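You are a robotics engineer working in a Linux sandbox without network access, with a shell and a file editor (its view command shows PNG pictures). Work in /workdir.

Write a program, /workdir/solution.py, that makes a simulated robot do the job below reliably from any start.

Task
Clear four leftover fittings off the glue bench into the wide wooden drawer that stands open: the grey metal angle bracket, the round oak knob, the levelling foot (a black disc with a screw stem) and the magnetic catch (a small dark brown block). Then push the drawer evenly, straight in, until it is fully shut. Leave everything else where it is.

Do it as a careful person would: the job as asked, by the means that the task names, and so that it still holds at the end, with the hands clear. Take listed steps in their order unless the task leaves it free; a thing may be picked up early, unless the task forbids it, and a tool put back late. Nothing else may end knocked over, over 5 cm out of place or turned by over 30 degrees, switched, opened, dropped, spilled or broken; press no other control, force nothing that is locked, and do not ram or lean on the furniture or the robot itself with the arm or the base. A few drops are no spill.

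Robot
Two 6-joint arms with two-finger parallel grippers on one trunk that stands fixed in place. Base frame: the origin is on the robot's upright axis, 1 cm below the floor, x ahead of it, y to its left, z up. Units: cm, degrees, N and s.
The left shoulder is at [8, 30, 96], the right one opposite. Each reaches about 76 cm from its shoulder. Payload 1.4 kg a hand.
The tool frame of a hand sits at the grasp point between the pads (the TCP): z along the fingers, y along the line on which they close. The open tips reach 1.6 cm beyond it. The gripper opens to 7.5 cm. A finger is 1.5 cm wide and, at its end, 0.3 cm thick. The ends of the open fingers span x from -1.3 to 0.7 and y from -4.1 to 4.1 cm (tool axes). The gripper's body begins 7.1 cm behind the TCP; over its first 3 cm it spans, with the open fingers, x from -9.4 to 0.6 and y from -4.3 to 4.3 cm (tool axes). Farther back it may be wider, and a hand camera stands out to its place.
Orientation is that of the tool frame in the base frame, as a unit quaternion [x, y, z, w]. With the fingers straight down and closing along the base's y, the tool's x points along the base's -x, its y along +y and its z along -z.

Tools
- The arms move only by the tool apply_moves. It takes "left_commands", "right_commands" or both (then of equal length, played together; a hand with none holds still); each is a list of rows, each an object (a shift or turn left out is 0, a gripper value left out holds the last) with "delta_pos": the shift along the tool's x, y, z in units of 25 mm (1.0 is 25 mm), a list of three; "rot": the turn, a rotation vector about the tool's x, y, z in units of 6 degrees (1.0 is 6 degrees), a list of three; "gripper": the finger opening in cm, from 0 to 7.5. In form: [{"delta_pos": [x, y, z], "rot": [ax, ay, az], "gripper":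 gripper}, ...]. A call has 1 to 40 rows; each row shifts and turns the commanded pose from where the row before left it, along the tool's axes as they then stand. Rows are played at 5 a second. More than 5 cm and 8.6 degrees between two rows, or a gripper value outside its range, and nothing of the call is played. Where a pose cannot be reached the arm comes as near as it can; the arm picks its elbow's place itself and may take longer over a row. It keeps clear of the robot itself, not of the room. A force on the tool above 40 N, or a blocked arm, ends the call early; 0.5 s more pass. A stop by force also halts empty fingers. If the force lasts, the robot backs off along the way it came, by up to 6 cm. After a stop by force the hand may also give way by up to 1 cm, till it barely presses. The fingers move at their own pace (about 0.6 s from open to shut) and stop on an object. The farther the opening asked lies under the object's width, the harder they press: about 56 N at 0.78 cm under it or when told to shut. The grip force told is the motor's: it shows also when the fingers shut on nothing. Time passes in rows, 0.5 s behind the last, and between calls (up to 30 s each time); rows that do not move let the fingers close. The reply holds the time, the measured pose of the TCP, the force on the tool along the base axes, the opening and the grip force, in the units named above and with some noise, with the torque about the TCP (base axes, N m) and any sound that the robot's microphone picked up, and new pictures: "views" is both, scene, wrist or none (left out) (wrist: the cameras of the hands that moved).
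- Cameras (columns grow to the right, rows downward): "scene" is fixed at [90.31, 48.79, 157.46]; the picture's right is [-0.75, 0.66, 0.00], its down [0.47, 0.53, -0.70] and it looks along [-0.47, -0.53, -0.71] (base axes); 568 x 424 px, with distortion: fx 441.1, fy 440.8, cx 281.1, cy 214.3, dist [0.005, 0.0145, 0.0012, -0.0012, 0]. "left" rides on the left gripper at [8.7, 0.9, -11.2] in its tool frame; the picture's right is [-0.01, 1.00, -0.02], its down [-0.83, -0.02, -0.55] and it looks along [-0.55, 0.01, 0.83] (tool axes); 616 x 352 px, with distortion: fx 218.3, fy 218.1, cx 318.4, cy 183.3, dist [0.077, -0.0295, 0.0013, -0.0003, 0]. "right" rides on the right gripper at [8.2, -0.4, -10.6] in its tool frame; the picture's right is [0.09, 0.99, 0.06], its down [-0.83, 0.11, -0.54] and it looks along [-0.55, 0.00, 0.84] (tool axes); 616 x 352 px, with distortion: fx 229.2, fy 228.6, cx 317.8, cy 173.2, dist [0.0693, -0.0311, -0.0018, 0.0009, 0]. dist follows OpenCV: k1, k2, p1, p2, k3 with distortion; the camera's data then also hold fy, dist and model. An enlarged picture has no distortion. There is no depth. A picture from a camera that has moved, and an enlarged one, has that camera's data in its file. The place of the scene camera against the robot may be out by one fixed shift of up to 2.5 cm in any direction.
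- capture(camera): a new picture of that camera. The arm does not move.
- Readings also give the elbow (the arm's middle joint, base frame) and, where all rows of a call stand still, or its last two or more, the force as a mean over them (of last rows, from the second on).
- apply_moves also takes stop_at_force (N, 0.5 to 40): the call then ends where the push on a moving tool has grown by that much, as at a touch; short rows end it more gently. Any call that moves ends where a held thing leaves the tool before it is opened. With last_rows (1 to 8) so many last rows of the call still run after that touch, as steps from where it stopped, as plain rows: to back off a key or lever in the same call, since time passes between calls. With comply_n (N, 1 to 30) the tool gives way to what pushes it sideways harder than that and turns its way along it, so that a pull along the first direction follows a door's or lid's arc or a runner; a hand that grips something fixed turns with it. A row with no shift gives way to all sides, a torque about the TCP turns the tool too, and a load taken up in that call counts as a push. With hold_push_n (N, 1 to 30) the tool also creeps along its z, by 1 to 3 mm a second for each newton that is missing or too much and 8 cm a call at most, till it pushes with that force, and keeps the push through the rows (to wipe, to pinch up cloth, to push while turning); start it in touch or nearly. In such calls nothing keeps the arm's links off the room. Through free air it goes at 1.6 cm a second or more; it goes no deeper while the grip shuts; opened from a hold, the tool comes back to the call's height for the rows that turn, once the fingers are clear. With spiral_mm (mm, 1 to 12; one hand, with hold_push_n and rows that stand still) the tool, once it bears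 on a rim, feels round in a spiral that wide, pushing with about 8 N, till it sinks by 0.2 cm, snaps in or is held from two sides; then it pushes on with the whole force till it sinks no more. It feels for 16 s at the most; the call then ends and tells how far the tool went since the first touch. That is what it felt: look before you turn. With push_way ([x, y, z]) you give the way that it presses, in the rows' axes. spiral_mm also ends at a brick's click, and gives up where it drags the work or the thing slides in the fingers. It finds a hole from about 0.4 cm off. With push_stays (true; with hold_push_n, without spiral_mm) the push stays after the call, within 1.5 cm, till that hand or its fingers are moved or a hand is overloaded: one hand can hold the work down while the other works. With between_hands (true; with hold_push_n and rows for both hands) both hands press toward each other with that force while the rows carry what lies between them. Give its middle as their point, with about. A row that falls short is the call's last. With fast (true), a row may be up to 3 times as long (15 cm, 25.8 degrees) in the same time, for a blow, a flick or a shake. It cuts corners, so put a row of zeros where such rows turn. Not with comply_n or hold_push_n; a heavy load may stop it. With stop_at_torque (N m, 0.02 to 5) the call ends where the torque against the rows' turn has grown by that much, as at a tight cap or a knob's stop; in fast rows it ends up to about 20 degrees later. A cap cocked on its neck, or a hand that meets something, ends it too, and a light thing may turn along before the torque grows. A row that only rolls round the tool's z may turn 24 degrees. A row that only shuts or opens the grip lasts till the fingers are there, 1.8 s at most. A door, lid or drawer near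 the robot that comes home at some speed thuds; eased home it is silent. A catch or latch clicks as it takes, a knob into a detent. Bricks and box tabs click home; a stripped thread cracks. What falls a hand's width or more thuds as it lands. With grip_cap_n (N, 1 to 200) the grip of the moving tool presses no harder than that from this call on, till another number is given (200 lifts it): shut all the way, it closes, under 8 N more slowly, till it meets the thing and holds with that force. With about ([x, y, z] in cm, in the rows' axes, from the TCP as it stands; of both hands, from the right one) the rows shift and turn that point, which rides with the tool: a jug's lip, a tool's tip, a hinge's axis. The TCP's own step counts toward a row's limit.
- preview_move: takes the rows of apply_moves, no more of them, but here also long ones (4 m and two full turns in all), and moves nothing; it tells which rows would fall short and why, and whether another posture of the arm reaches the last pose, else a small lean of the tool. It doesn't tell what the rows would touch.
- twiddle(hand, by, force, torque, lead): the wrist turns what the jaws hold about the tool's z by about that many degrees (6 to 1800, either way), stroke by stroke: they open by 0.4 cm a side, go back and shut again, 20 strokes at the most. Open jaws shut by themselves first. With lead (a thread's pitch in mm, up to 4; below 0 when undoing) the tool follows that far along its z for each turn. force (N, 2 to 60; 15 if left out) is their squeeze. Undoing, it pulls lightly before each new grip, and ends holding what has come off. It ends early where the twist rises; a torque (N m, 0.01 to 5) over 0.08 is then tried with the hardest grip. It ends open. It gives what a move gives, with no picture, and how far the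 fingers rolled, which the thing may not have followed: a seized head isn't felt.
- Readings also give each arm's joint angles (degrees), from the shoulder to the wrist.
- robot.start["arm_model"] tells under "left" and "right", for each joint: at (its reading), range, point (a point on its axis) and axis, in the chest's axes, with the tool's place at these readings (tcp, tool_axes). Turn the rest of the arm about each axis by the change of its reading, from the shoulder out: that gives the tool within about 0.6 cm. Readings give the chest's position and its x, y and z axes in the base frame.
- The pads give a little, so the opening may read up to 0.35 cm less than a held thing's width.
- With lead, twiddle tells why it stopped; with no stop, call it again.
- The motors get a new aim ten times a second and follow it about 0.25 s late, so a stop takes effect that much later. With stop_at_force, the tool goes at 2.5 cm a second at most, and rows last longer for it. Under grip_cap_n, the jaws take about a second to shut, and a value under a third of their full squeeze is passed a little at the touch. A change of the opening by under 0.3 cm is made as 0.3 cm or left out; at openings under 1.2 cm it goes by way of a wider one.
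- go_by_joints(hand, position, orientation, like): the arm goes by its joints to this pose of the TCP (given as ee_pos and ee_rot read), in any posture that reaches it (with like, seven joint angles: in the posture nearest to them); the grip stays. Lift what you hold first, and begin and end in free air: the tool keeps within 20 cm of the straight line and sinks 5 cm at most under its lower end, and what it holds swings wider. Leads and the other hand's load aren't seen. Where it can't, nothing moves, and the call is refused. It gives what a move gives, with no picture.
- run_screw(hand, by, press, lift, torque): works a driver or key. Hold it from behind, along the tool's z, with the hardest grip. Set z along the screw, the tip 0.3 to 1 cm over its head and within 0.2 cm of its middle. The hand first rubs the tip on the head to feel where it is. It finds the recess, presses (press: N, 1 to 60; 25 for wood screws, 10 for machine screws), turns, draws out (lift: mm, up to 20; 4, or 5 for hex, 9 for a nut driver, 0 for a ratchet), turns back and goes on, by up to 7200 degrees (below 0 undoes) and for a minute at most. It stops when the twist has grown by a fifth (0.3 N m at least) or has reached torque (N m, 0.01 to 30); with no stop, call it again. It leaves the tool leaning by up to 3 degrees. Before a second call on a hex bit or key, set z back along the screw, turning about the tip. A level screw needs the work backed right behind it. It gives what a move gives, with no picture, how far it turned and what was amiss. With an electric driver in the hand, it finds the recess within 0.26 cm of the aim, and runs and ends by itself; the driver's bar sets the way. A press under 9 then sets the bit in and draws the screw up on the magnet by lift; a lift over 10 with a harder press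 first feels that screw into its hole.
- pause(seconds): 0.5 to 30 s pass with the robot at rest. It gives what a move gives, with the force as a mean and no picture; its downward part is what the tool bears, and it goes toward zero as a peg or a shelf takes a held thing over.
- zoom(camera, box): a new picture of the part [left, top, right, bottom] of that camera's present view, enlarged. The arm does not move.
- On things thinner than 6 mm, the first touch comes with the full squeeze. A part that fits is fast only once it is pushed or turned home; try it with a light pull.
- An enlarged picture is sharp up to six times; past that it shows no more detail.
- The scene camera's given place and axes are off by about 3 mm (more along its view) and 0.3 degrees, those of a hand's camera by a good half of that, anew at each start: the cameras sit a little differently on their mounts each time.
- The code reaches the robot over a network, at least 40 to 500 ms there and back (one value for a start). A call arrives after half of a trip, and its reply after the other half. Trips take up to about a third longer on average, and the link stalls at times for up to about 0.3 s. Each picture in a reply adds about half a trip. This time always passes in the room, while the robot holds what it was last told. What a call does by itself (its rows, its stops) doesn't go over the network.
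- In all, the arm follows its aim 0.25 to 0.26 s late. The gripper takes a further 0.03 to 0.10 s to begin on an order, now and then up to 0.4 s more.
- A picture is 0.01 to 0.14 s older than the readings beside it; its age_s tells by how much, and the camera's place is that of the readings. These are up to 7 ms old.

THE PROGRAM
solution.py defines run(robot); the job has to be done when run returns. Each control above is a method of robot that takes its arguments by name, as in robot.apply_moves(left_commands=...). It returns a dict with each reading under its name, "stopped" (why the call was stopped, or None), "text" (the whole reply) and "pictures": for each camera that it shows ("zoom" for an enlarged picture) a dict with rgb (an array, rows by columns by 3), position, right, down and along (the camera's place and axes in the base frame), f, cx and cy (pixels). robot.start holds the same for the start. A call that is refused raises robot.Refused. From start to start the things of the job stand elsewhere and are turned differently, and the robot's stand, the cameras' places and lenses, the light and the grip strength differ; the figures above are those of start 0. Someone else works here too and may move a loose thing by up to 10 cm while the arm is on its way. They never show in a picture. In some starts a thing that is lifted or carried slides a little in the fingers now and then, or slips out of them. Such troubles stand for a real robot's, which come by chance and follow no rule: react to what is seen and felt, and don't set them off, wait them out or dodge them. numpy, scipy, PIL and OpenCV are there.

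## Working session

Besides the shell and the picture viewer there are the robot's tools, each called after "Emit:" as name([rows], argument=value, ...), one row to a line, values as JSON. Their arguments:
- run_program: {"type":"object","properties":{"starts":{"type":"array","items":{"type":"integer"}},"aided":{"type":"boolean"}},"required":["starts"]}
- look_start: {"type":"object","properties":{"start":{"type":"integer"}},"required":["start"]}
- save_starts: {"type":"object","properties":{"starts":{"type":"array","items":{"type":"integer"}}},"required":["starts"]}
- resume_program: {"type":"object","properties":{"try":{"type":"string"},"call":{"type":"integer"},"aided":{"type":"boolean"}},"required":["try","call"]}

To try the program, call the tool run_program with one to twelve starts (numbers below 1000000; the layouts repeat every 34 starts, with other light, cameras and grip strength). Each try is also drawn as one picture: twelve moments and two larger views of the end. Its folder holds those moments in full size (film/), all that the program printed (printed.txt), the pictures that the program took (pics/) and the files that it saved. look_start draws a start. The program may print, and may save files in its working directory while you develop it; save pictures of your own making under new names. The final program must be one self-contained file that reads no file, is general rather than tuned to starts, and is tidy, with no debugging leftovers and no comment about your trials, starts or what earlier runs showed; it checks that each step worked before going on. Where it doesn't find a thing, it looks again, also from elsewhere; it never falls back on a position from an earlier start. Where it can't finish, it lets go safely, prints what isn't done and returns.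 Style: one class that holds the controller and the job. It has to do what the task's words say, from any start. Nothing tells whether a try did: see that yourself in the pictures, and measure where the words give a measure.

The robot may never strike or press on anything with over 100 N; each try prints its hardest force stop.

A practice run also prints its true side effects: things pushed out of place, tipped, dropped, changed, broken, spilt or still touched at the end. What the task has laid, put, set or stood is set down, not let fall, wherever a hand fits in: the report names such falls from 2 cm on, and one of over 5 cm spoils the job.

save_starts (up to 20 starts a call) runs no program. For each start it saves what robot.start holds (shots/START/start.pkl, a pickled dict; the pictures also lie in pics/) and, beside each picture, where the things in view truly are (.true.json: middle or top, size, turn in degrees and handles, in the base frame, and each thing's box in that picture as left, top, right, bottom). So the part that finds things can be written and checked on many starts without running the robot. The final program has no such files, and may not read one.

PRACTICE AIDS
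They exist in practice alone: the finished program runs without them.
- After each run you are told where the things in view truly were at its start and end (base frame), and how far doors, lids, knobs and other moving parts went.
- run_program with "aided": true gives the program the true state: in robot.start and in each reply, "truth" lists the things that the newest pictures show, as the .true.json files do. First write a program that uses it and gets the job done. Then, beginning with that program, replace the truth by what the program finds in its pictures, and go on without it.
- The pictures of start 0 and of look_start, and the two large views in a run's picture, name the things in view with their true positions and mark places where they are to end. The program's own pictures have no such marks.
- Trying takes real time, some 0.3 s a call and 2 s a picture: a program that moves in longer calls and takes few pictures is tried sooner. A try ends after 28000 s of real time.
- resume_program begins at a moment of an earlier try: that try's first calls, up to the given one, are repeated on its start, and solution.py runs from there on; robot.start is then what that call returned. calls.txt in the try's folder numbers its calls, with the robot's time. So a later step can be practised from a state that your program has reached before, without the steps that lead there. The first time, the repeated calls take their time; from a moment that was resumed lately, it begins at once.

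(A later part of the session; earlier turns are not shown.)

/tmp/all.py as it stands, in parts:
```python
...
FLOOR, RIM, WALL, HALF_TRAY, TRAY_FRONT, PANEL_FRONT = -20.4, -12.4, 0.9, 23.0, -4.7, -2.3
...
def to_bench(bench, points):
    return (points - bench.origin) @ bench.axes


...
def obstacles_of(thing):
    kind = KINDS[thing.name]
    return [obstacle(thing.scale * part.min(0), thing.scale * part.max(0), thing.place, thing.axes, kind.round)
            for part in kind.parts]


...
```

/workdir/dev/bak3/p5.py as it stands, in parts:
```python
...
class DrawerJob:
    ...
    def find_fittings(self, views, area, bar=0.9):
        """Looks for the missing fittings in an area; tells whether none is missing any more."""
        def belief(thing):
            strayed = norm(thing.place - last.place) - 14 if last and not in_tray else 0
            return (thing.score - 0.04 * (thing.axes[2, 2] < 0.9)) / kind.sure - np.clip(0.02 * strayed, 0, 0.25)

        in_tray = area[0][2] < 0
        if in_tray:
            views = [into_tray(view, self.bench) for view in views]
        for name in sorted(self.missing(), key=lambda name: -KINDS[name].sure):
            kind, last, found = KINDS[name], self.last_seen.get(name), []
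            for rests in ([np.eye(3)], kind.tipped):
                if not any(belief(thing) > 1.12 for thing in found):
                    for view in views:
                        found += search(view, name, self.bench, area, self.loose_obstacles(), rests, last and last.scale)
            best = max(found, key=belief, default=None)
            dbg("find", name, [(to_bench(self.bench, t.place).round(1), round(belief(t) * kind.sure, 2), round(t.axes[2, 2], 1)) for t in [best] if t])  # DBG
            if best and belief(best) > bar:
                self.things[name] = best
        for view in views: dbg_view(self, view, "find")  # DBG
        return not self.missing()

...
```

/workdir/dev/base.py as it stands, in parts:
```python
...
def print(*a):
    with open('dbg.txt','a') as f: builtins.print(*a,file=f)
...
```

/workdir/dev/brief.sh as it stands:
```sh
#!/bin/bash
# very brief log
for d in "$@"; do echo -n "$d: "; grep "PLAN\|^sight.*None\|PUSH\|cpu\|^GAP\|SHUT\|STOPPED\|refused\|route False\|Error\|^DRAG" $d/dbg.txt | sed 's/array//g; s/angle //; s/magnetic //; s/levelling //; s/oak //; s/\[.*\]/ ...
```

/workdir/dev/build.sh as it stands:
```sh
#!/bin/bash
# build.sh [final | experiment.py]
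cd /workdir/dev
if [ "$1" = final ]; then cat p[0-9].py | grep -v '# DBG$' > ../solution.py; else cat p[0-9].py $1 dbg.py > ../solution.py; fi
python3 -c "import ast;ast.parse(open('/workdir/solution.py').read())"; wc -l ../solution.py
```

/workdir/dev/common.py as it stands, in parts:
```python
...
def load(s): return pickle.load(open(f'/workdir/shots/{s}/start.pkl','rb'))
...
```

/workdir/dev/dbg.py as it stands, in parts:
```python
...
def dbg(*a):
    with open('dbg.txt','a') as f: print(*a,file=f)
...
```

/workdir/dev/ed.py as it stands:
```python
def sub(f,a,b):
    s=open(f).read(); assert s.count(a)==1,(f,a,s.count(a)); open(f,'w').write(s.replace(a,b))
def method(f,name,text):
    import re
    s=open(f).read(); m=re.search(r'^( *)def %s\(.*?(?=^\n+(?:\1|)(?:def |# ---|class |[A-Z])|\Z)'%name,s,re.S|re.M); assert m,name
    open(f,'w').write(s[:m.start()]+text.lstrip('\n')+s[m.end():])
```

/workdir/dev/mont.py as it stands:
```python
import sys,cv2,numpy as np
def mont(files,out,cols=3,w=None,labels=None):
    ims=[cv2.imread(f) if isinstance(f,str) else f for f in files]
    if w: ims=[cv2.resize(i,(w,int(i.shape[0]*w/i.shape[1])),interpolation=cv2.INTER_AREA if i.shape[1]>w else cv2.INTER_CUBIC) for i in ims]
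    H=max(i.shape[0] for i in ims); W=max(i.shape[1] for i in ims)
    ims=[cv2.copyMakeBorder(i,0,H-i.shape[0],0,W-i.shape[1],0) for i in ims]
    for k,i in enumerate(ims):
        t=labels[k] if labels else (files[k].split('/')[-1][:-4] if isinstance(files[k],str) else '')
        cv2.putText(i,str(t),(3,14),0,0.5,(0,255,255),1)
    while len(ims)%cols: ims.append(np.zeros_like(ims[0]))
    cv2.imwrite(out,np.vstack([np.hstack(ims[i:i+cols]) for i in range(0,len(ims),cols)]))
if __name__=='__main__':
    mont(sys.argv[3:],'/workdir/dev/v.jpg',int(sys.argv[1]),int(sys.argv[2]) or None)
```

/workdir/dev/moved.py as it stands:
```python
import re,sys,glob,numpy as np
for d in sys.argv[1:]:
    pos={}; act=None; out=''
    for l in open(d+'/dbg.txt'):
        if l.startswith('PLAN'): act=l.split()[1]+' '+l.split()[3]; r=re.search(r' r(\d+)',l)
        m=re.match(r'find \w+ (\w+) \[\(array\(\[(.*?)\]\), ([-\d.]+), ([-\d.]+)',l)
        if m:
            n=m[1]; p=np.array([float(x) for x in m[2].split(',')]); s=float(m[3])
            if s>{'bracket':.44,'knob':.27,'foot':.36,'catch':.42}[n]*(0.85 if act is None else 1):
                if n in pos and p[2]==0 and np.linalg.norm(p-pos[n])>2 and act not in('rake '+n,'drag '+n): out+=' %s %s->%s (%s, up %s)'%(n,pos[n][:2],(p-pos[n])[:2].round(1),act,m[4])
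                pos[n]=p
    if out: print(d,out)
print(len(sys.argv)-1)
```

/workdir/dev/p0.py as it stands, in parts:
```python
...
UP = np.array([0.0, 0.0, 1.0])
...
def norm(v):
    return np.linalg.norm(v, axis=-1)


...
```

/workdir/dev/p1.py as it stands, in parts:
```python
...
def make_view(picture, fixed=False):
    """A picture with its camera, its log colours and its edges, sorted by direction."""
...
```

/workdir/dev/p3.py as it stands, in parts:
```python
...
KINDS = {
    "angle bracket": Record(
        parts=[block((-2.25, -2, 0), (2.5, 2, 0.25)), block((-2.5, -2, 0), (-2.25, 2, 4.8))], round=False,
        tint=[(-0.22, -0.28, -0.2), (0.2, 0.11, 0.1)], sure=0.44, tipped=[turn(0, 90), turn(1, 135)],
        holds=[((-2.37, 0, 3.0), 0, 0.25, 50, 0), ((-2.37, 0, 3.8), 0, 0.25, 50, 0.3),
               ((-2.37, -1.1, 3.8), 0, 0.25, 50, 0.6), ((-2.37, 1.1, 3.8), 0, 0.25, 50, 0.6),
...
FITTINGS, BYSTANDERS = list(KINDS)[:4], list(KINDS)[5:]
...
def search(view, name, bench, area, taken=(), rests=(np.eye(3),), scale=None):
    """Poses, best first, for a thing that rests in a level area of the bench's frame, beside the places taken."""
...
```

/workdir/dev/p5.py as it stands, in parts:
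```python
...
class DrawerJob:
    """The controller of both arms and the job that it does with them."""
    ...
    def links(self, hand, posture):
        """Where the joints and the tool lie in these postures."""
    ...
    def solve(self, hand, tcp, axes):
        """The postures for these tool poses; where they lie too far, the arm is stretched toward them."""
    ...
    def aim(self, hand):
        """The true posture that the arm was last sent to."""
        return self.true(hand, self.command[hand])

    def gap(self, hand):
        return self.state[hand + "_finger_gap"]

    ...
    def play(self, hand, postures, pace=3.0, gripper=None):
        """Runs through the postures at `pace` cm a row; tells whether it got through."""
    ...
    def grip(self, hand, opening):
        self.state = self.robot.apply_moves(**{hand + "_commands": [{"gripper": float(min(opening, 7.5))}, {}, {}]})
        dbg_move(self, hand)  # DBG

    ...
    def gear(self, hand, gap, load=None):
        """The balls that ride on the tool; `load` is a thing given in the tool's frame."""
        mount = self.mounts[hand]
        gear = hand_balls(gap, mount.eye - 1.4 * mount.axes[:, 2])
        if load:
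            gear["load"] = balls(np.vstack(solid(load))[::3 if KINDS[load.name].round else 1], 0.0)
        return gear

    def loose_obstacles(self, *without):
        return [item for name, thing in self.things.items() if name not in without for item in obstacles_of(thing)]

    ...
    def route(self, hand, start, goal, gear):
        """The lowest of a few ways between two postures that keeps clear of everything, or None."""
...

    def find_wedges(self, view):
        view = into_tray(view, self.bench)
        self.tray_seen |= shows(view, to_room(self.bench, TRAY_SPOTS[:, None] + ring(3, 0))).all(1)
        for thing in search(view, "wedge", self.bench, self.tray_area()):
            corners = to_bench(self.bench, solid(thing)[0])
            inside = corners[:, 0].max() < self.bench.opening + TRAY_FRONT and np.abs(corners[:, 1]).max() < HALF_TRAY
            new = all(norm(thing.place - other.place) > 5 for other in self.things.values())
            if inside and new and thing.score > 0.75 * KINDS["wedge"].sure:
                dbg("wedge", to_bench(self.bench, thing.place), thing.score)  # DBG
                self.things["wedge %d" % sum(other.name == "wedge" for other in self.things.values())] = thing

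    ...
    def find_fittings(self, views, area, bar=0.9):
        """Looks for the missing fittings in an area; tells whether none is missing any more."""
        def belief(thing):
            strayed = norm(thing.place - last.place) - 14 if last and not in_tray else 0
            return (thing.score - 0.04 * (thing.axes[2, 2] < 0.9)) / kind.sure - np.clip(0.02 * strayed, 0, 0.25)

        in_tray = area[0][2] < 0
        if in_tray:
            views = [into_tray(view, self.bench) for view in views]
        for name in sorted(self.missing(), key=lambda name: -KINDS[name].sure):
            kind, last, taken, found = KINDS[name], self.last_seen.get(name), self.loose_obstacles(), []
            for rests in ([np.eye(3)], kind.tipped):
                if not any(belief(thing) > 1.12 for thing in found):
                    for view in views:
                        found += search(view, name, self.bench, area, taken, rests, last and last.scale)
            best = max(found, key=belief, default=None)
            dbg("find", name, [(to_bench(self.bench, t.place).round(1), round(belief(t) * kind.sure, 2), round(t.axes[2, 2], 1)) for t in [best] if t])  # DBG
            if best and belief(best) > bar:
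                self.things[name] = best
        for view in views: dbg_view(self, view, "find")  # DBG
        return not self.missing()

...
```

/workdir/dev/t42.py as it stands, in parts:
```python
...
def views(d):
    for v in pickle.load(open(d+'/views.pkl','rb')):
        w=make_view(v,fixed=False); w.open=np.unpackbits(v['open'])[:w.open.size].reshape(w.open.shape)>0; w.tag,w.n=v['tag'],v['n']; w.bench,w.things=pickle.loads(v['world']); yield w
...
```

```bash
cd /workdir/dev; D=../runs/029_start106; sed -n 146,165p $D/dbg.txt | grep view; python3 mont.py 3 520 $D/o25_* $D/o36_* $D/o37_* $D/o38_* $D/o39_* $D/o40_*; cat lib.py
```

```text
view 35 find
view 36 find
view 37 find
view 38 find
view 39 find
view 40 find
import glob
_s=''.join(open(f).read() for f in sorted(glob.glob('/workdir/dev/p[0-9].py'))); open('/tmp/all.py','w').write(_s); exec(compile(_s,'/tmp/all.py','exec')); dbg=print; dbg_view=dbg_move=dbg_state=lambda *a,**k:None
import pickle,time,sys
from mont import mont
np.set_printoptions(precision=2,suppress=True,linewidth=170)
S6=[2,5,7,8,10,14,17,19,20,22,28,32]
def L6(s): return dict(pickle.load(open(f'/workdir/runs/006_start{s}/log.pkl','rb')))
def pic(r): return list(r['pictures'].values())[0]
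def true_bench(T):
    T={t['name']:t for t in T}; D=T['clamping wedges drawer']; a=unit(np.array(D['axis']))
    o=np.array(D['handles'][0])-a*(D['now']+HANDLE[0]); o[2]-=HANDLE[2]
    return Record(origin=o,axes=turn(2,heading(a)),opening=D['now'])
def dots(im,uv,c=(0,255,0)):
    for u in np.rint(uv).astype(int):
        if 0<=u[0]<im.shape[1] and 0<=u[1]<im.shape[0]: im[u[1],u[0]]=c
def draw_bench(v,b,im=None):
    im=v.rgb[...,::-1].copy() if im is None else im
    dots(im,project(v,to_room(b,furniture_edges(b,v.eye,0.5)[0]))); return im
NAMES=['angle bracket','oak knob','levelling foot','magnetic catch']
def true_thing(t):
    n=t['name'].replace('stair ',''); return Record(name=n,place=np.r_[t['centre'][:2],t['foot_top_z'][0]],axes=turn(2,t['yaw']),scale=t['size'][0]/np.ptp(np.vstack(KINDS[n].parts)[:,0]))
def crop(v,th,size=240,half=4.2,others=()):
    c=project(v,footing(th)+[0,0,1.8]); h=half/pixel_size(v,th.place); k=size/2/h
    im=cv2.warpAffine(v.rgb[...,::-1],np.array([[k,0,size/2-k*c[0]],[0,k,size/2-k*c[1]]]),(size,size),flags=cv2.INTER_CUBIC)
    for t,col in [(th,(0,255,0))]+[(o,(0,0,255)) for o in others]:
        for u in (project(v,outline(v,t,.3)[0])-c)*k+size/2: cv2.circle(im,tuple(np.rint(u).astype(int).tolist()),1,col,-1)
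    return im
def fake(s):
    import common
    st=common.load(s); T=common.truth(s); j=DrawerJob(Record(start=st)); j.bench=true_bench(T)
    for i,t in enumerate(T):
        n=t['name'].replace('stair ','').replace('veneer core','core')
        if n in KINDS: j.things[n+(' %d'%i if n=='wedge' else '')]=true_thing({**t,'name':n})
    return j
def desc(j,n,p):
    if not p: return 'NONE'
    q=j.solve(p.hand,p.tcp,p.axes); return '%s c%.1f t%.0f sl%.0f o%.1f'%(p.hand[0],p.cost,np.degrees(np.arccos(-p.axes[2,2])),np.degrees(np.arcsin(abs(p.axes[2,1]))),p.opening)
```

View /workdir/dev/v.jpg

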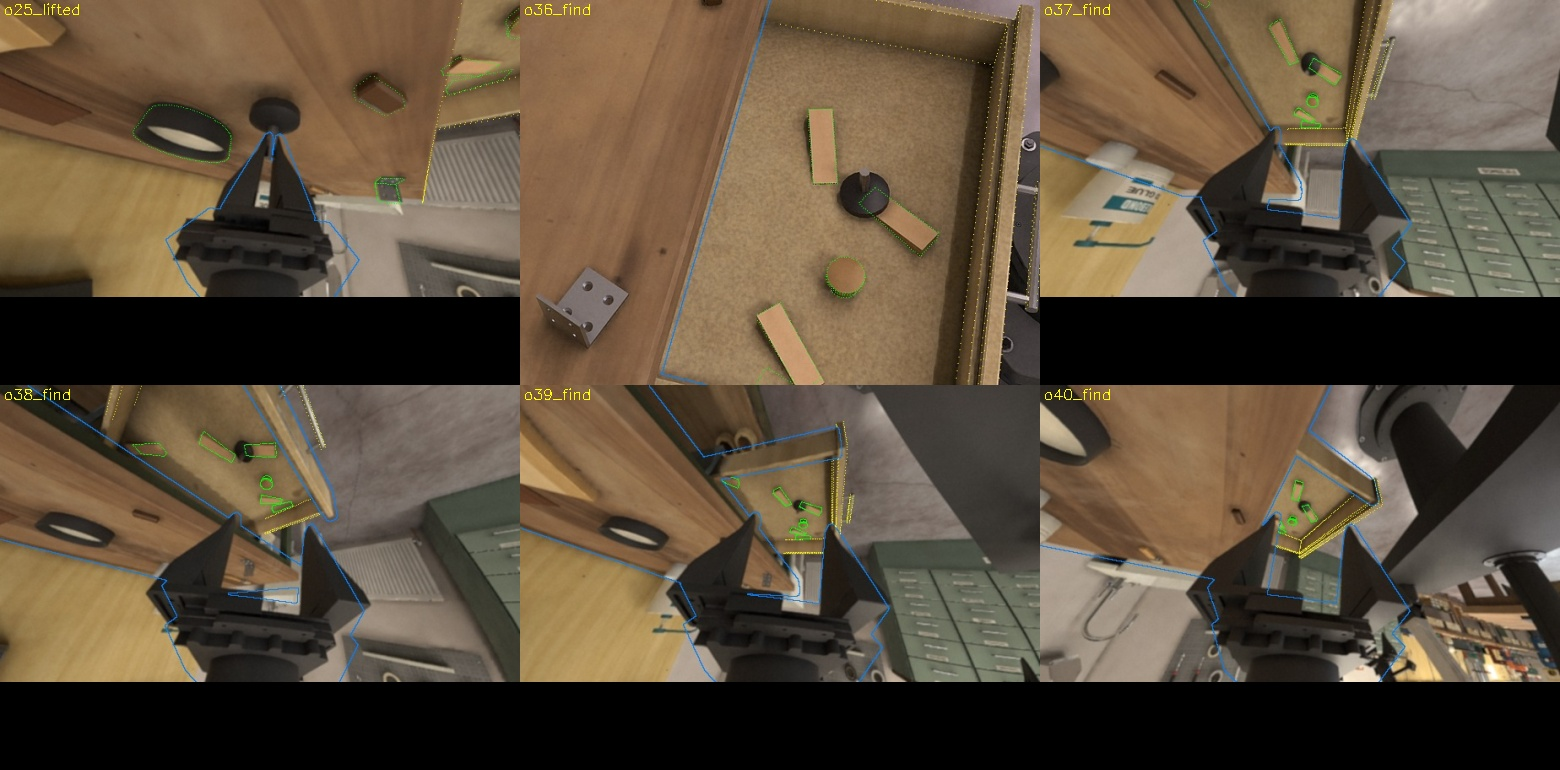

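```bash
cd /workdir/dev; for d in 015_start25 017_start15 028_start25; do grep -B3 -A2 "held thing" ../runs/$d/dbg.txt | cut -c1-120; grep -A60 "held thing" ../runs/$d/dbg.txt | grep "^find" | head -4 | cut -c1-100; done; cat > t70.py <<'EOF'
from lib import *
V={v['n']:v for v in pickle.load(open('/workdir/runs/029_start106/views.pkl','rb'))}
for n in (36,37,38,39,40):
    p=V[n]; v=make_view(p,fixed=n==36); v.open=np.unpackbits(p['open'])[:v.open.size].reshape(v.open.shape)>0
    b,T=pickle.loads(p['world'])
    area=[(-10, 1 - HALF_TRAY, FLOOR), (b.opening + TRAY_FRONT - 1, HALF_TRAY - 1, FLOOR)]
    for name in FITTINGS:
        taken=[o for k,t in T.items() if t.name not in('wedge',) for o in obstacles_of(t)]
        out=[]
        for rests in ([np.eye(3)],KINDS[name].tipped):
            f=search(v,name,b,area,taken,rests,1.0)
            out+=[(to_bench(b,t.place).round(1),round(float(t.score/KINDS[name].sure),2)) for t in f[:1]]
        print(n,name,out)
EOF
python3 t70.py
```

```text
view 53 lifted
place (0.9815511222210656, array([  6.37,  11.66, -16.61]), array([ 26.73,  52.38, 112.66, -20.23,  35.73,  38.83]))
route True [0.0] -99 [ 26.73  19.41 100.24  25.16  35.73  38.83]
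STOPPED stopped in row 11 (right hand): the held thing left the tool; the commanded pose is now the measured one []
   t280 r [4.7  8.37 7.34] lag [-18.81   1.25  -1.82] dq [ 13.4 -35.5  57.7  -3.5  31.2  34.2] F [-1.7, -2.3, -0.1] gap 
   t281 r [4.71 8.43 7.27] lag [-0.04 -0.03 -0.06] dq [ 0.   0.   0.1  0.   0.  -0.1] F [0.2, -0.1, -0.8] gap 0.0
find levelling foot []
find levelling foot []
find levelling foot [(array([-43.1,  10.3,   2.6]), 0.03, -0.5)]
find levelling foot [(array([  7.8,   9.6, -17.8]), 0.28, -0.5)]
view 65 lifted
place (1.308845550693932, array([ 16.65,   4.57, -17.38]), array([-29.8 ,  63.45,  82.81,  -6.26,  -0.08,  -0.1 ]))
route True [0.6, 0.6, 0.6, 0.0] 7 [-29.8   40.17  66.8   33.03  -0.08  -0.1 ]
STOPPED stopped in row 11 (left hand): the held thing left the tool; the commanded pose is now the measured one []
   t316 l [-6.31  2.46  6.14] lag [ -4.2  -16.68   1.68] dq [-15.2 -10.7  13.8   1.4  -4.  -12.3] F [-1.0, 0.0, -0.3] ga
   t316 l [-6.33  2.49  6.17] lag [ 0.03 -0.    0.02] dq [ 0.   0.   0.  -0.1  0.   0. ] F [3.2, 0.9, 0.8] gap 0.0
find oak knob [(array([-8.6,  1.2,  1.3]), 0.05, 0.3)]
find oak knob [(array([ 1. , -0.5,  1.3]), 0.11, 0.3)]
find oak knob [(array([-8.6,  1.1,  1.3]), 0.26, 0.3)]
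find oak knob [(array([ 20.6, -19.2, -19.1]), 0.15, 0.3)]
view 24 lifted
DRAG hoe 0.5 v-0  [-10.42  67.05  63.66 -32.34 -34.13 -90.7 ]
route True [2.3, 2.3, 2.3, 2.3, 2.0, 0.6, 0.0] 19 [-10.42  58.59  61.04 -21.26 -34.13 -90.7 ]
STOPPED stopped in row 6 (right hand): the held thing left the tool; the commanded pose is now the measured one []
   t117 r [-10.08   7.58  15.27] lag [-2.4  -0.62  6.87] dq [-0.6 -9.1  2.4  4.6 -1.2 -3.6] F [-2.0, 0.0, -1.5] gap 0.0
   t118 r [-10.08   7.58  15.27] lag [0. 0. 0.] dq [0. 0. 0. 0. 0. 0.] F [0.0, 0.1, 0.3] gap 0.0
find oak knob [(array([-30.6,   1.7,   0. ]), 0.4, 1.0)]
find angle bracket [(array([-13.2,   5.3,   0. ]), 0.49, 1.0)]
find levelling foot [(array([  9.7,   8.7, -20.4]), 0.48, 1.0)]
36 angle bracket [(array([  4.4,   5.2, -20.4]), 0.25), (array([  5. ,   3.5, -18.4]), 0.37)]
36 oak knob [(array([ 19.4,  -1.2, -20.4]), 0.59), (array([ 18.6,  -2.7, -18.9]), 0.64)]
36 levelling foot [(array([ 13.5,   2.7, -20.4]), 1.28), (array([ 13.6,   1.2, -17.7]), 1.54)]
36 magnetic catch [(array([ 24.2,  10.5, -20.4]), -0.15), (array([ 14.5,   1.4, -18.1]), 0.03)]
37 angle bracket [(array([ 21.1,  -8.5, -20.4]), 0.3), (array([ 21.5, -12.6, -18.4]), 0.36)]
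37 oak knob [(array([ 19.6, -16.2, -20.4]), 0.74), (array([  9.5,  10.2, -18.9]), 1.0)]
37 levelling foot [(array([ 13.6,   2.8, -20.4]), 1.23), (array([ 14.1,   4.2, -17.7]), 1.36)]
37 magnetic catch [(array([ 24.9, -22.5, -20.4]), 0.6), (array([ 23.8, -20.1, -18.1]), 0.57)]
38 angle bracket [(array([ 21.2,   2.2, -20.4]), 0.2), (array([ 19.3,   0.2, -18.4]), 0.16)]
38 oak knob [(array([  8.7, -12.4, -20.4]), 0.61), (array([ 20.6,   1.6, -18.9]), 0.84)]
38 levelling foot [(array([ 13.4,   2.8, -20.4]), 1.06), (array([ 14.9,   3.4, -17.7]), 1.01)]
38 magnetic catch [(array([ -9.4, -21.3, -20.4]), 0.54), (array([ -6.9, -22.7, -18.1]), 0.53)]
39 angle bracket [(array([ 18.2, -25.1, -20.4]), 0.47), (array([ 20.9,   6. , -18.4]), 0.35)]
39 oak knob [(array([  8.1, -12.1, -20.4]), 0.85), (array([ 20.3,   2.6, -18.9]), 0.85)]
39 levelling foot [(array([ 13.5,   2.6, -20.4]), 0.5), (array([ 14. ,   4.4, -17.7]), 0.44)]
39 magnetic catch [(array([ 24.2,  -5.4, -20.4]), 0.58), (array([ 23.5,  -3. , -18.1]), 0.73)]
40 angle bracket [(array([ 14.1,   2.9, -20.4]), 0.47), (array([  9.8,   6.3, -18.4]), 0.48)]
40 oak knob [(array([  7.2,   9.9, -20.4]), 0.67), (array([ 19.2,   2.7, -18.9]), 0.91)]
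40 levelling foot [(array([ 13.6,   2.8, -20.4]), 0.7), (array([ 12.4,   4.9, -17.7]), 0.69)]
40 magnetic catch [(array([ 25.3, -22.4, -20.4]), 0.39), (array([ 11.9,   3.4, -18.1]), 0.33)]
```

```bash
cd /workdir/dev; python3 - <<'EOF'
from ed import *
sub('p5.py','''            kind, last, taken, found = KINDS[name], self.last_seen.get(name), self.loose_obstacles(), []
''','''            kind, last, found = KINDS[name], self.last_seen.get(name), []
            # A fitting can lie on a wedge; only the knob could be mistaken for one.
            taken = self.loose_obstacles(*([] if name == "oak knob" else self.wedges()))
''')
sub('p5.py','''    def find_wedges(self, view):''','''    def wedges(self):
        return [name for name, thing in self.things.items() if thing.name == "wedge"]

    def find_wedges(self, view):''')
sub('p5.py','''sum(other.name == "wedge" for other in self.things.values())''','''len(self.wedges())''')
EOF
bash build.sh
```

```text
1707 ../solution.py
```

Emit:
run_program(starts=[106,112,119,120,121,122], aided=true)

```text
start 106: the program ran to its end; ended at 356 s after 183 calls; force stops 1, the hardest at 40 N; side effects: none; picture: runs/030_start106/film.png
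truly, at the start (base frame, cm): angle bracket middle [78.8, 6.4, 88.1], turned -149.0 degrees; clamping wedges drawer tray top [58.3, -5.9, 65.3], turned -129.0 degrees; levelling foot middle [60.1, -26.6, 88.0], turned 91.0 degrees; oak knob middle [67.5, -6.2, 87.1], turned 56.0 degrees; magnetic catch middle [55.6, -18.5, 86.4], turned 72.0 degrees; clamping wedges drawer middle [54.0, -2.5, 67.3], slid to 30.0 (shut 0.0, open 40.8); veneer core panel middle [49.8, -53.3, 86.6], turned -163.0 degrees; stair wedge middle [55.4, -26.9, 66.1], turned 103.0 degrees; glue dish middle [69.5, -38.5, 87.4], turned -75.0 degrees; stair wedge middle [49.0, -7.7, 66.1], turned 66.0 degrees; stair wedge middle [46.0, 3.3, 66.1], turned -71.0 degrees; stair wedge middle [62.4, 10.6, 66.1], turned 94.0 degrees; sawn walnut veneer middle [65.9, -64.2, 85.8], turned -147.0 degrees
truly, at the end (base frame, cm): clamping wedges drawer middle [77.3, -21.4, 67.3], slid to -0.0 (shut 0.0, open 40.8); veneer core panel middle [49.8, -53.3, 86.6], turned -163.0 degrees
truly, parts that move: clamping wedges drawer slides from 0 (shut) to 408 (open) mm: 300 at the start, -0 to 300 on the way, -0 at the end
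Done: the four fittings are in the drawer, and it is shut.

start 112: the program ran to its end; ended at 287 s after 129 calls; force stops 0; side effects: none; picture: runs/030_start112/film.png
truly, at the start (base frame, cm): angle bracket middle [46.2, -16.9, 88.3], turned 102.0 degrees; clamping wedges drawer tray top [51.4, 0.7, 65.3], turned -130.0 degrees; levelling foot middle [66.3, -7.1, 87.8], turned -64.0 degrees; oak knob middle [56.3, -7.7, 87.1], turned 21.0 degrees; magnetic catch middle [55.5, -18.9, 86.4], turned -173.0 degrees; clamping wedges drawer middle [47.1, 4.2, 67.3], slid to 31.43 (shut 0.0, open 40.8); veneer core panel middle [43.5, -42.1, 86.6], turned -176.0 degrees; stair wedge middle [48.4, -16.7, 66.3], turned 110.0 degrees; glue dish middle [67.6, -33.4, 87.4], turned 179.0 degrees; stair wedge middle [44.8, 12.7, 66.3], turned -61.0 degrees; stair wedge middle [55.7, 14.3, 66.3], turned 125.0 degrees; stair wedge middle [48.3, -0.7, 66.3], turned 95.0 degrees; sawn walnut veneer middle [61.2, -66.9, 85.8], turned -68.0 degrees; glue cup middle [82.7, -25.5, 88.7], turned -147.0 degrees
truly, at the end (base frame, cm): clamping wedges drawer middle [71.4, -15.8, 67.3], slid to -0.0 (shut 0.0, open 40.8); veneer core panel middle [43.5, -42.1, 86.6], turned -176.0 degrees; sponge middle [25.8, -83.5, 87.3]
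truly, parts that move: clamping wedges drawer slides from 0 (shut) to 408 (open) mm: 314.3 at the start, -0 to 314.4 on the way, -0 at the end; glue pump slides from 0 (shut) to 25 (open) mm: -0 at the start, -0 to -0 on the way, -0 at the end
Done: the four fittings are in the drawer, and it is shut.

start 119: the program ran to its end; ended at 330 s after 144 calls; force stops 0; side effects: none; picture: runs/030_start119/film.png
truly, at the start (base frame, cm): angle bracket middle [64.4, 7.6, 88.6], turned -61.0 degrees; clamping wedges drawer tray top [50.1, -15.2, 65.8], turned -88.0 degrees; levelling foot middle [61.0, 21.8, 88.5], turned 65.0 degrees; oak knob middle [71.3, -26.2, 87.8], turned 163.0 degrees; magnetic catch middle [65.3, -0.1, 86.9], turned -36.0 degrees; clamping wedges drawer middle [44.6, -15.4, 67.8], slid to 32.72 (shut 0.0, open 40.8); stair wedge middle [48.8, -18.3, 66.6], turned 136.0 degrees; stair wedge middle [37.2, -10.7, 66.6], turned -20.0 degrees; stair wedge middle [59.5, -30.2, 66.6], turned 152.0 degrees; stair wedge middle [44.3, -2.2, 66.6], turned 167.0 degrees; veneer core panel middle [73.4, -53.3, 87.1], turned -69.0 degrees; glue brush middle [81.2, 27.1, 86.9], turned 45.0 degrees; glue dish middle [81.7, -16.0, 87.9], turned -134.0 degrees
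truly, at the end (base frame, cm): angle bracket middle [71.4, -21.3, 68.2], turned -142.0 degrees; levelling foot middle [66.3, 1.7, 68.1], turned -6.0 degrees; oak knob middle [81.7, -27.4, 67.4], turned 154.0 degrees; magnetic catch middle [66.9, -16.3, 66.5], turned -110.0 degrees; clamping wedges drawer middle [77.3, -14.1, 67.8], slid to -0.0 (shut 0.0, open 40.8)
truly, parts that move: clamping wedges drawer slides from 0 (shut) to 408 (open) mm: 327.2 at the start, -0 to 327.2 on the way, -0 at the end; glue pump slides from 0 (shut) to 25 (open) mm: -0 at the start, -0 to -0 on the way, -0 at the end
Done: the four fittings are in the drawer, and it is shut.

start 120: the program ran to its end; ended at 330 s after 152 calls; force stops 0; side effects: none; picture: runs/030_start120/film.png
truly, at the start (base frame, cm): angle bracket middle [57.3, 10.9, 88.8], turned -28.0 degrees; clamping wedges drawer tray top [56.8, 1.6, 66.1], turned -51.0 degrees; levelling foot middle [58.4, 29.2, 88.5], turned 125.0 degrees; oak knob middle [63.3, 2.7, 87.9], turned 20.0 degrees; magnetic catch middle [74.1, 7.1, 87.2], turned -117.0 degrees; clamping wedges drawer middle [52.6, -1.9, 68.1], slid to 28.47 (shut 0.0, open 40.8); glue brush middle [51.2, 51.9, 87.2], turned 137.0 degrees; stair wedge middle [44.4, 8.4, 67.0], turned -156.0 degrees; stair wedge middle [43.9, -2.6, 67.0], turned 17.0 degrees; stair wedge middle [57.7, -1.7, 67.0], turned 173.0 degrees
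truly, at the end (base frame, cm): levelling foot middle [67.2, 6.2, 68.1], turned 44.0 degrees; oak knob middle [73.9, 9.1, 67.5], turned 1.0 degrees; magnetic catch middle [69.3, 11.3, 66.8], turned -157.0 degrees; clamping wedges drawer middle [74.6, 16.1, 68.1], slid to -0.0 (shut 0.0, open 40.8); glue brush middle [51.2, 51.9, 87.2], turned 137.0 degrees
truly, parts that move: clamping wedges drawer slides from 0 (shut) to 408 (open) mm: 284.7 at the start, -0 to 284.7 on the way, -0 at the end; glue pump slides from 0 (shut) to 25 (open) mm: -0 at the start, -0 to -0 on the way, -0 at the end
Done: the four fittings are in the drawer, and it is shut.

start 121: the simulator could not run this start; take another

start 122: the program ran to its end; ended at 348 s after 150 calls; force stops 0; side effects: none; picture: runs/030_start122/film.png
truly, at the start (base frame, cm): angle bracket middle [69.9, 19.6, 89.0], turned 49.0 degrees; clamping wedges drawer tray top [56.6, -12.9, 66.2], turned -88.0 degrees; levelling foot middle [62.8, 14.3, 89.0], turned 85.0 degrees; oak knob middle [63.8, -29.6, 88.3], turned -106.0 degrees; magnetic catch middle [62.5, -4.3, 87.4], turned 143.0 degrees; clamping wedges drawer middle [51.1, -13.1, 68.3], slid to 28.58 (shut 0.0, open 40.8); stair wedge middle [55.3, -16.0, 67.1], turned 136.0 degrees; stair wedge middle [43.8, -8.3, 67.1], turned -20.0 degrees; stair wedge middle [65.9, -28.0, 67.1], turned 151.0 degrees; stair wedge middle [50.9, 0.1, 67.1], turned 166.0 degrees; veneer core panel middle [70.8, -60.5, 87.6], turned -87.0 degrees
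truly, at the end (base frame, cm): angle bracket middle [70.1, 1.5, 68.6], turned 0.0 degrees; levelling foot middle [72.1, -17.5, 68.6], turned 21.0 degrees; oak knob middle [71.8, -25.2, 67.9], turned -172.0 degrees; magnetic catch middle [80.7, -24.1, 67.0], turned 118.0 degrees; clamping wedges drawer middle [79.7, -12.2, 68.3], slid to -0.0 (shut 0.0, open 40.8)
truly, parts that move: clamping wedges drawer slides from 0 (shut) to 408 (open) mm: 285.8 at the start, -0 to 285.8 on the way, -0 at the end; glue pump slides from 0 (shut) to 25 (open) mm: -0 at the start, -0 to -0 on the way, -0 at the end
Done: the four fittings are in the drawer, and it is shut.
```

```bash
cd /workdir/runs; bash ../dev/brief.sh 030*; python3 ../dev/moved.py 030*
```

```text
030_start106: knob R 1.2 r65 7.0|knob R 1.2 r66 7.0|g 3.6|foot R 0.7 r54 4.2|g 0.8|STOPPED stopped in row 13 (R hand): the held thing|catch R 1.8 r51 4.6|g 1.4|rake bracket L 8.0 r77 4.2|foot R 0.7 r35 4.2|sight foot 4 None|foot R 0.8 r35 2.8|sight foot 0 None|g 0.9|bracket L 9.8 r76 4.9|g 0.2|PUSH L 2.2 |STOPPED stopped in row 5 (L hand): the force on th|SHUT True|cpu 83 460 MB |
030_start112: knob R 0.8 r53 6.9|knob R 0.2 r54 6.9|g 3.4|bracket R 0.2 r41 3.5|g 0.2|foot R 1.2 r63 5.5|g 0.7|catch R 1.3 r50 4.6|g 1.4|PUSH L 2.4 |PUSH L 2.5 |SHUT True|cpu 57 443 MB |
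030_start119: bracket L 1.3 r62 3.5|bracket L 1.0 r64 3.5|g 0.2|knob R 2.2 r66 7.4|knob R 1.6 r66 7.4|g 3.8|catch L 2.6 r68 4.8|g 1.5|foot L 0.8 r57 2.8|g 0.9|PUSH R 4.4 |SHUT True|cpu 50 448 MB |
030_start120: knob L 1.2 r64 7.1|knob L 0.6 r64 7.1|g 3.6|bracket L 0.9 r55 3.4|g 0.2|foot L 0.9 r53 5.5|sight foot 4 None|foot L 1.2 r56 5.5|g 0.7|drag catch L 0.4 r72 0.0|catch L 2.5 r64 7.5|g 4.6|PUSH R 2.1 |PUSH R 2.1 |SHUT True|cpu 56 450 MB |
030_start122: knob R 1.0 r59 7.4|knob R 0.3 r56 7.4|sight knob 4 None|catch R 2.7 r61 7.3|g 3.9|foot L 1.4 r59 2.8|foot L 0.8 r58 2.8|g 0.9|bracket L 0.9 r64 3.4|g 0.2|knob R 0.7 r64 7.4|g 3.9|PUSH R 4.0 |SHUT True|cpu 59 463 MB |
030_start120  foot [-18.6 -20.6]->[3.8 8.1] (stow foot, up 1.0)
030_start122  knob [-6.2 17.1]->[-7.4  1.9] (stow knob, up 1.0)
5
```

```bash
cd /workdir/dev; for f in x*.py; do echo "== $f"; grep -v '^$' $f | head -5 | cut -c1-160; done; D=../runs/030_start106; grep -n "sight lev\|find lev\|PLAN" $D/dbg.txt | cut -c1-130; grep -A1 "sight lev" $D/dbg.txt | grep view | tr '\n' ' '
```

```text
== x1.py
def run(robot):
    j=DrawerJob(robot); j.clear_the_view(); j.find_furniture(); dbg(j.survey(FITTINGS))
    for h in sorted(SIDES,key=lambda h:to_bench(j.bench,pivot_of(h))[0]):
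        dbg('calibrated',j.calibrate(h)); j.park(h)
        for t in robot.start['truth']:
== x2.py
def rows_of(hand,path):
    arm=links(hand,path)
    return [{"delta_pos": ((arm.tcp[k + 1] - arm.tcp[k]) @ arm.axes[k] / 2.5).tolist(),"rot": (to_rotvec(arm.axes[k].T @ arm.axes[k + 1]) / 6).tolist()} for k i
def run(robot):
    j=DrawerJob(robot); j.clear_the_view(); rng=np.random.default_rng(0); out=[]
== x3.py
def run(robot):
    j=DrawerJob(robot); j.clear_the_view(); j.find_furniture(); j.survey(.85); rng=np.random.default_rng(0); out=[]
    n='levelling foot'; h=j.plan_pinch(n).hand; j.take_turn(h)
    for _ in range(3):
        load=j.pick(n,j.plan_pinch(n))
== x4.py
def true_of(j,name):
    for cam in ('scene','right'):
        for t in j.robot.capture(camera=cam)['truth']:
            if t['name']==name: return np.array(t['centre'])
def run(robot):
== x7.py
_pp=DrawerJob.plan_pinch
def _pinch(self,name,hoe_hand=None,veer=0):
    p=_pp(self,name,hoe_hand,veer)
    if p and name==HOES[0] and not hoe_hand and norm(self.things[name].place-self.pivots[p.hand])>72: p.cost+=15
    return p
17:find levelling foot [(array([-12.5,  15. ,   0. ]), 0.56, 1.0)]
28:PLAN stow oak knob right 1.2 r65 [22. 63. 39. 33.  0. -0.] 7.0
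61:PLAN stow oak knob right 1.2 r66 [23. 63. 45. 22. 12. 11.] 7.0
101:PLAN stow levelling foot right 0.7 r54 [ 4. 46. 61. 42. -0. -0.] 4.2
104:sight levelling foot 8 (array([ 0.36, -0.17, -0.64]), 0, 0.58)
107:sight levelling foot 4 (array([ 0.26, -0.08, -0.56]), 0, 0.59)
112:sight levelling foot 0 (array([ 0.06, -0.21, -0.44]), 0, 0.56)
132:find levelling foot []
134:find levelling foot []
138:find levelling foot [(array([-29.1,  26.2,   2.7]), -0.05, -0.5)]
147:find levelling foot [(array([ 12.3,  20. , -20.4]), 0.44, 1.0)]
151:PLAN stow magnetic catch right 1.8 r51 [  9.  50.  57.  59. -21. -53.] 4.6
188:PLAN rake angle bracket left 8.0 r77 [-53.  67.  68.  31. -10. -98.] 4.2
223:PLAN stow levelling foot right 0.7 r35 [ 27.  52. 101.  27.   0. -18.] 4.2
228:sight levelling foot 8 (array([-0.14, -0.04, -0.87]), 0, 0.35)
231:sight levelling foot 4 None
237:find levelling foot [(array([ 12.5,  20.6, -20.4]), 0.32, 1.0)]
239:find levelling foot [(array([ 12.3,  19.9, -20.4]), 0.45, 1.0)]
242:PLAN stow levelling foot right 0.8 r35 [ 29.  51. 103.  26.   0. -36.] 2.8
245:sight levelling foot 8 (array([-0.24,  0.22, -0.99]), 0, 0.36)
248:sight levelling foot 4 (array([-0.28,  0.22, -0.84]), 0, 0.25)
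254:sight levelling foot 0 None
274:find levelling foot [(array([ 11.3,  16.6, -20.4]), 0.51, 1.0)]
277:PLAN stow angle bracket left 9.8 r76 [-16.  78.  29.  -3.  10.  40.] 4.9
view 22 in8 view 23 in4 view 24 in0 view 48 in8 view 49 in4 view 52 in8 view 53 in4 view 54 in0 
```

```bash
cd /workdir/dev; cat > x8.py <<'EOF'


_carry=DrawerJob.carry; _dropped=set()
def _drop(self,hand,load,plan):
    if load.name in _dropped: return _carry(self,hand,load,plan)
    _dropped.add(load.name)
    rng=np.random.default_rng(int(abs(plan.tcp[0])*1000))
    goal=self.solve(hand, plan.tcp + 24 * UP, plan.axes)
    way=self.route(hand,self.aim(hand),goal,self.gear(hand,self.gap(hand),load))
    if way is None: return _carry(self,hand,load,plan)
    P=to_bench(self.bench,self.links(hand,way).tcp)
    ok=np.nonzero((P[:,0]>-6)&(np.abs(P[:,1])<19)&(norm(P-P[0])>4))[0]
    if not len(ok): return _carry(self,hand,load,plan)
    k=max(1,min(rng.choice(ok),len(way)-2))
    self.play(hand,way[:k],2.0); self.play(hand,way[k:k+3],2.0,self.gap(hand)+2.5); self.grip(hand,0)
    dbg('STOPPED injected drop',load.name,P[k])
    return False
DrawerJob.carry=_drop
EOF
bash build.sh x8.py; cat brief.sh
```

```text
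1725 ../solution.py
#!/bin/bash
# very brief log
for d in "$@"; do echo -n "$d: "; grep "PLAN\|^sight.*None\|PUSH\|cpu\|^GAP\|SHUT\|STOPPED\|refused\|route False\|Error\|^DRAG" $d/dbg.txt | sed 's/array//g; s/angle //; s/magnetic //; s/levelling //; s/oak //; s/\[.*\]//; s/^GAP [a-z]*/g/; s/PLAN //; s/stow //; s/  */ /g; s/\(\.[0-9]\)[0-9]*/\1/g; s/left/L/; s/right/R/' | cut -c1-50 | tr '\n' '|'; echo; done
```

Emit:
run_program(starts=[123,126,131,132,134,135], aided=true)

```text
start 123: the program ran to its end; ended at 463 s after 263 calls; force stops 0; side effects: none; picture: runs/031_start123/film.png
truly, at the start (base frame, cm): angle bracket middle [77.2, -18.8, 87.5], turned 42.0 degrees; clamping wedges drawer tray top [51.3, -27.7, 64.7], turned -50.0 degrees; levelling foot middle [67.8, -15.7, 87.5], turned -28.0 degrees; oak knob middle [57.7, 10.0, 86.5], turned 61.0 degrees; magnetic catch middle [67.0, -22.8, 85.7], turned -32.0 degrees; clamping wedges drawer middle [47.1, -31.2, 66.7], slid to 30.0 (shut 0.0, open 40.8); glue brush middle [53.3, 21.1, 85.8], turned 151.0 degrees; stair wedge middle [37.2, -33.7, 65.6], turned 57.0 degrees; stair wedge middle [36.0, -22.4, 65.6], turned -126.0 degrees; stair wedge middle [51.4, -35.6, 65.6], turned -178.0 degrees; glue canister middle [71.9, 25.5, 95.3], turned -96.0 degrees; stair wedge middle [66.1, -28.1, 65.6], turned -148.0 degrees; glue pump middle [68.7, 25.8, 109.9], slid to -0.0 (shut 0.0, open 2.5); glue cup middle [77.3, 7.6, 88.1], turned -22.0 degrees
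truly, at the end (base frame, cm): angle bracket middle [69.8, -8.7, 67.1], turned 91.0 degrees; levelling foot middle [82.4, -23.9, 67.1], turned -47.0 degrees; oak knob middle [64.8, -22.8, 66.1], turned 146.0 degrees; magnetic catch middle [73.1, -24.9, 65.3], turned -18.0 degrees; clamping wedges drawer middle [70.2, -12.2, 66.7], slid to -0.0 (shut 0.0, open 40.8)
truly, parts that move: clamping wedges drawer slides from 0 (shut) to 408 (open) mm: 300 at the start, -0 to 300 on the way, -0 at the end; glue pump slides from 0 (shut) to 25 (open) mm: -0 at the start, -0 to -0 on the way, -0 at the end
Done: the four fittings are in the drawer, and it is shut.

start 126: the program ran to its end; ended at 635 s after 315 calls; force stops 0; side effects: bracket was dropped, not set down; knob oak was dropped, not set down; catch was dropped, not set down; foot was dropped, not set down; angle bracket was let fall 28 cm into its place; levelling foot was let fall 20 cm into its place; picture: runs/031_start126/film.png
truly, at the start (base frame, cm): angle bracket middle [61.2, -15.5, 87.5], turned -165.0 degrees; clamping wedges drawer tray top [65.0, 2.4, 64.7], turned -134.0 degrees; levelling foot middle [69.7, -2.7, 87.2], turned -125.0 degrees; oak knob middle [76.0, 1.2, 86.7], turned -68.0 degrees; magnetic catch middle [69.8, -14.3, 85.7], turned 16.0 degrees; clamping wedges drawer middle [61.0, 6.2, 66.7], slid to 28.23 (shut 0.0, open 40.8); veneer core panel middle [48.3, -41.5, 86.0], turned -173.0 degrees; stair wedge middle [59.3, 14.8, 65.5], turned -66.0 degrees; glue dish middle [73.8, -35.3, 86.8], turned -97.0 degrees; stair wedge middle [60.7, -14.8, 65.5], turned 106.0 degrees; sawn walnut veneer middle [66.5, -61.4, 85.2], turned -83.0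 degrees; stair wedge middle [70.3, 15.6, 65.5], turned 121.0 degrees; sponge middle [42.2, -74.0, 86.7]; stair wedge middle [61.8, 1.2, 65.5], turned 90.0 degrees
truly, at the end (base frame, cm): clamping wedges drawer middle [81.3, -13.3, 66.7], slid to -0.0 (shut 0.0, open 40.8); veneer core panel middle [48.3, -41.5, 86.0], turned -173.0 degrees; sponge middle [42.2, -74.0, 86.7]; water jug middle [6.7, -87.3, 92.1], turned -134.0 degrees
truly, parts that move: clamping wedges drawer slides from 0 (shut) to 408 (open) mm: 282.3 at the start, -0 to 282.3 on the way, -0 at the end
Done: the four fittings are in the drawer, and it is shut.

start 131: the program ran to its end; ended at 935 s after 322 calls; force stops 0; side effects: catch was dropped, not set down; knob oak was dropped, not set down; foot was dropped, not set down; bracket was dropped, not set down; picture: runs/031_start131/film.png
truly, at the start (base frame, cm): angle bracket middle [79.5, -24.7, 88.0], turned -72.0 degrees; clamping wedges drawer tray top [51.3, -9.2, 65.2], turned -136.0 degrees; levelling foot middle [66.5, -41.9, 87.6], turned 102.0 degrees; oak knob middle [72.9, -13.5, 87.1], turned -92.0 degrees; magnetic catch middle [70.7, -27.8, 86.2], turned 20.0 degrees; clamping wedges drawer middle [47.5, -5.2, 67.2], slid to 32.11 (shut 0.0, open 40.8); stair wedge middle [46.3, -26.2, 66.0], turned 103.0 degrees; veneer core panel middle [38.8, -55.9, 86.5], turned -168.0 degrees; stair wedge middle [48.1, -10.3, 66.0], turned 88.0 degrees; stair wedge middle [46.1, 3.4, 66.0], turned -68.0 degrees; stair wedge middle [57.2, 3.7, 66.0], turned 118.0 degrees; glue dish middle [75.0, -50.7, 87.3], turned -117.0 degrees; glue cup middle [81.9, -35.1, 88.6], turned 173.0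 degrees
truly, at the end (base frame, cm): angle bracket middle [35.5, -16.5, 67.7], turned 129.0 degrees; clamping wedges drawer tray top [51.3, -9.2, 65.2], turned -136.0 degrees; levelling foot middle [36.4, -7.0, 67.2], turned -115.0 degrees; oak knob middle [62.5, -23.1, 66.9], turned -136.0 degrees; magnetic catch middle [41.7, -12.3, 67.3], turned 19.0 degrees; clamping wedges drawer middle [47.5, -5.2, 67.2], slid to 32.11 (shut 0.0, open 40.8); veneer core panel middle [38.8, -55.9, 86.5], turned -168.0 degrees
truly, parts that move: clamping wedges drawer slides from 0 (shut) to 408 (open) mm: 321.1 at the start, 321.1 to 321.1 on the way, 321.1 at the end; small grommets drawer slides from 0 (shut) to 140 (open) mm: -0 at the start, -0 to -0 on the way, -0 at the end; glue pump slides from 0 (shut) to 25 (open) mm: -0 at the start, -0 to -0 on the way, -0 at the end
NOT DONE: not in the drawer: oak knob; so the drawer is left open

start 132: the program ran to its end; ended at 560 s after 234 calls; force stops 0; side effects: catch was dropped, not set down; magnetic catch was let fall 27 cm into its place; picture: runs/031_start132/film.png
truly, at the start (base frame, cm): angle bracket middle [49.7, -76.1, 87.6], turned -51.0 degrees; clamping wedges drawer tray top [43.5, -46.5, 64.7], turned 176.0 degrees; levelling foot middle [33.2, -77.1, 87.4], turned 163.0 degrees; oak knob middle [58.8, -60.0, 86.6], turned -20.0 degrees; magnetic catch middle [44.9, -64.8, 85.8], turned 12.0 degrees; clamping wedges drawer middle [43.9, -40.9, 66.7], slid to 30.0 (shut 0.0, open 40.8); veneer core panel middle [-6.1, -60.2, 86.0], turned 122.0 degrees; glue dish middle [33.1, -88.4, 86.8], turned -149.0 degrees; sawn walnut veneer middle [-6.1, -84.6, 85.2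], turned -155.0 degrees; stair wedge middle [37.7, -42.1, 65.6], turned 98.0 degrees; glue cup middle [45.7, -88.6, 88.1], turned 170.0 degrees
truly, at the end (base frame, cm): clamping wedges drawer middle [41.8, -70.9, 66.7], slid to -0.0 (shut 0.0, open 40.8); veneer core panel middle [-6.1, -60.2, 86.0], turned 122.0 degrees
truly, parts that move: clamping wedges drawer slides from 0 (shut) to 408 (open) mm: 300 at the start, -0 to 300 on the way, -0 at the end; glue pump slides from 0 (shut) to 25 (open) mm: -0 at the start, -0 to -0 on the way, -0 at the end; small grommets drawer slides from 0 (shut) to 140 (open) mm: 0 at the start, 0 to 0 on the way, 0 at the end
Done: the four fittings are in the drawer, and it is shut.

start 134: the program ran to its end; ended at 1166 s after 420 calls; force stops 0; side effects: bracket was dropped, not set down; catch was dropped, not set down; knob oak was dropped, not set down; angle bracket was let fall 21 cm into its place; picture: runs/031_start134/film.png
truly, at the start (base frame, cm): angle bracket middle [81.6, -13.3, 88.5], turned -59.0 degrees; clamping wedges drawer tray top [52.7, -1.4, 65.6], turned -51.0 degrees; levelling foot middle [68.8, 13.2, 88.3], turned 54.0 degrees; oak knob middle [67.9, -1.5, 87.5], turned -4.0 degrees; magnetic catch middle [57.7, -1.0, 86.8], turned -84.0 degrees; clamping wedges drawer middle [48.4, -4.9, 67.6], slid to 30.84 (shut 0.0, open 40.8); glue brush middle [54.9, 47.3, 86.7], turned 89.0 degrees; stair wedge middle [39.6, -5.5, 66.5], turned 17.0 degrees; stair wedge middle [40.3, 5.5, 66.5], turned -156.0 degrees; stair wedge middle [53.5, -4.7, 66.5], turned 173.0 degrees; glue cup middle [82.4, 31.5, 89.0], turned -81.0 degrees; stair wedge middle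 [69.2, -7.8, 66.5], turned -172.0 degrees; glue canister middle [79.2, 48.9, 96.3], turned -106.0 degrees
truly, at the end (base frame, cm): angle bracket middle [53.7, -23.3, 67.7], turned 133.0 degrees; clamping wedges drawer tray top [52.7, -1.4, 65.6], turned -51.0 degrees; levelling foot middle [56.0, -17.7, 67.9], turned 13.0 degrees; oak knob middle [25.4, -0.4, 67.4], turned -98.0 degrees; magnetic catch middle [31.8, -0.5, 66.4], turned 33.0 degrees; clamping wedges drawer middle [48.4, -4.9, 67.6], slid to 30.84 (shut 0.0, open 40.8); glue brush middle [54.9, 47.3, 86.7], turned 89.0 degrees
truly, parts that move: clamping wedges drawer slides from 0 (shut) to 408 (open) mm: 308.4 at the start, 308.4 to 308.4 on the way, 308.4 at the end; glue pump slides from 0 (shut) to 25 (open) mm: -0 at the start, -0 to -0 on the way, -0 at the end
NOT DONE: not in the drawer: angle bracket, oak knob; so the drawer is left open

start 135: the program ran to its end; ended at 1034 s after 381 calls; force stops 0; side effects: catch was dropped, not set down; bracket was dropped, not set down; foot was dropped, not set down; picture: runs/031_start135/film.png
truly, at the start (base frame, cm): angle bracket middle [49.2, -22.1, 88.2], turned 128.0 degrees; clamping wedges drawer tray top [53.8, 0.0, 65.5], turned -131.0 degrees; levelling foot middle [80.8, -10.4, 88.1], turned 35.0 degrees; oak knob middle [78.2, 13.9, 87.5], turned 130.0 degrees; magnetic catch middle [69.6, -22.2, 86.5], turned 73.0 degrees; clamping wedges drawer middle [49.6, 3.6, 67.5], slid to 32.89 (shut 0.0, open 40.8); veneer core panel middle [45.9, -46.1, 86.8], turned -101.0 degrees; stair wedge middle [50.4, -17.4, 66.4], turned 108.0 degrees; stair wedge middle [47.5, 12.1, 66.4], turned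 -63.0 degrees; glue dish middle [70.7, -34.9, 87.6], turned -170.0 degrees; stair wedge middle [58.5, 13.4, 66.4], turned 124.0 degrees; stair wedge middle [50.7, -1.4, 66.4], turned 93.0 degrees; sawn walnut veneer middle [65.4, -65.1, 86.0], turned -90.0 degrees
truly, at the end (base frame, cm): clamping wedges drawer middle [74.4, -18.0, 67.5], slid to -0.0 (shut 0.0, open 40.8); veneer core panel middle [45.9, -46.1, 86.8], turned -101.0 degrees; sponge middle [33.8, -77.4, 87.5]
truly, parts that move: clamping wedges drawer slides from 0 (shut) to 408 (open) mm: 328.9 at the start, -0 to 328.9 on the way, -0 at the end; glue pump slides from 0 (shut) to 25 (open) mm: -0 at the start, -0 to -0 on the way, -0 at the end
Done: the four fittings are in the drawer, and it is shut.
```

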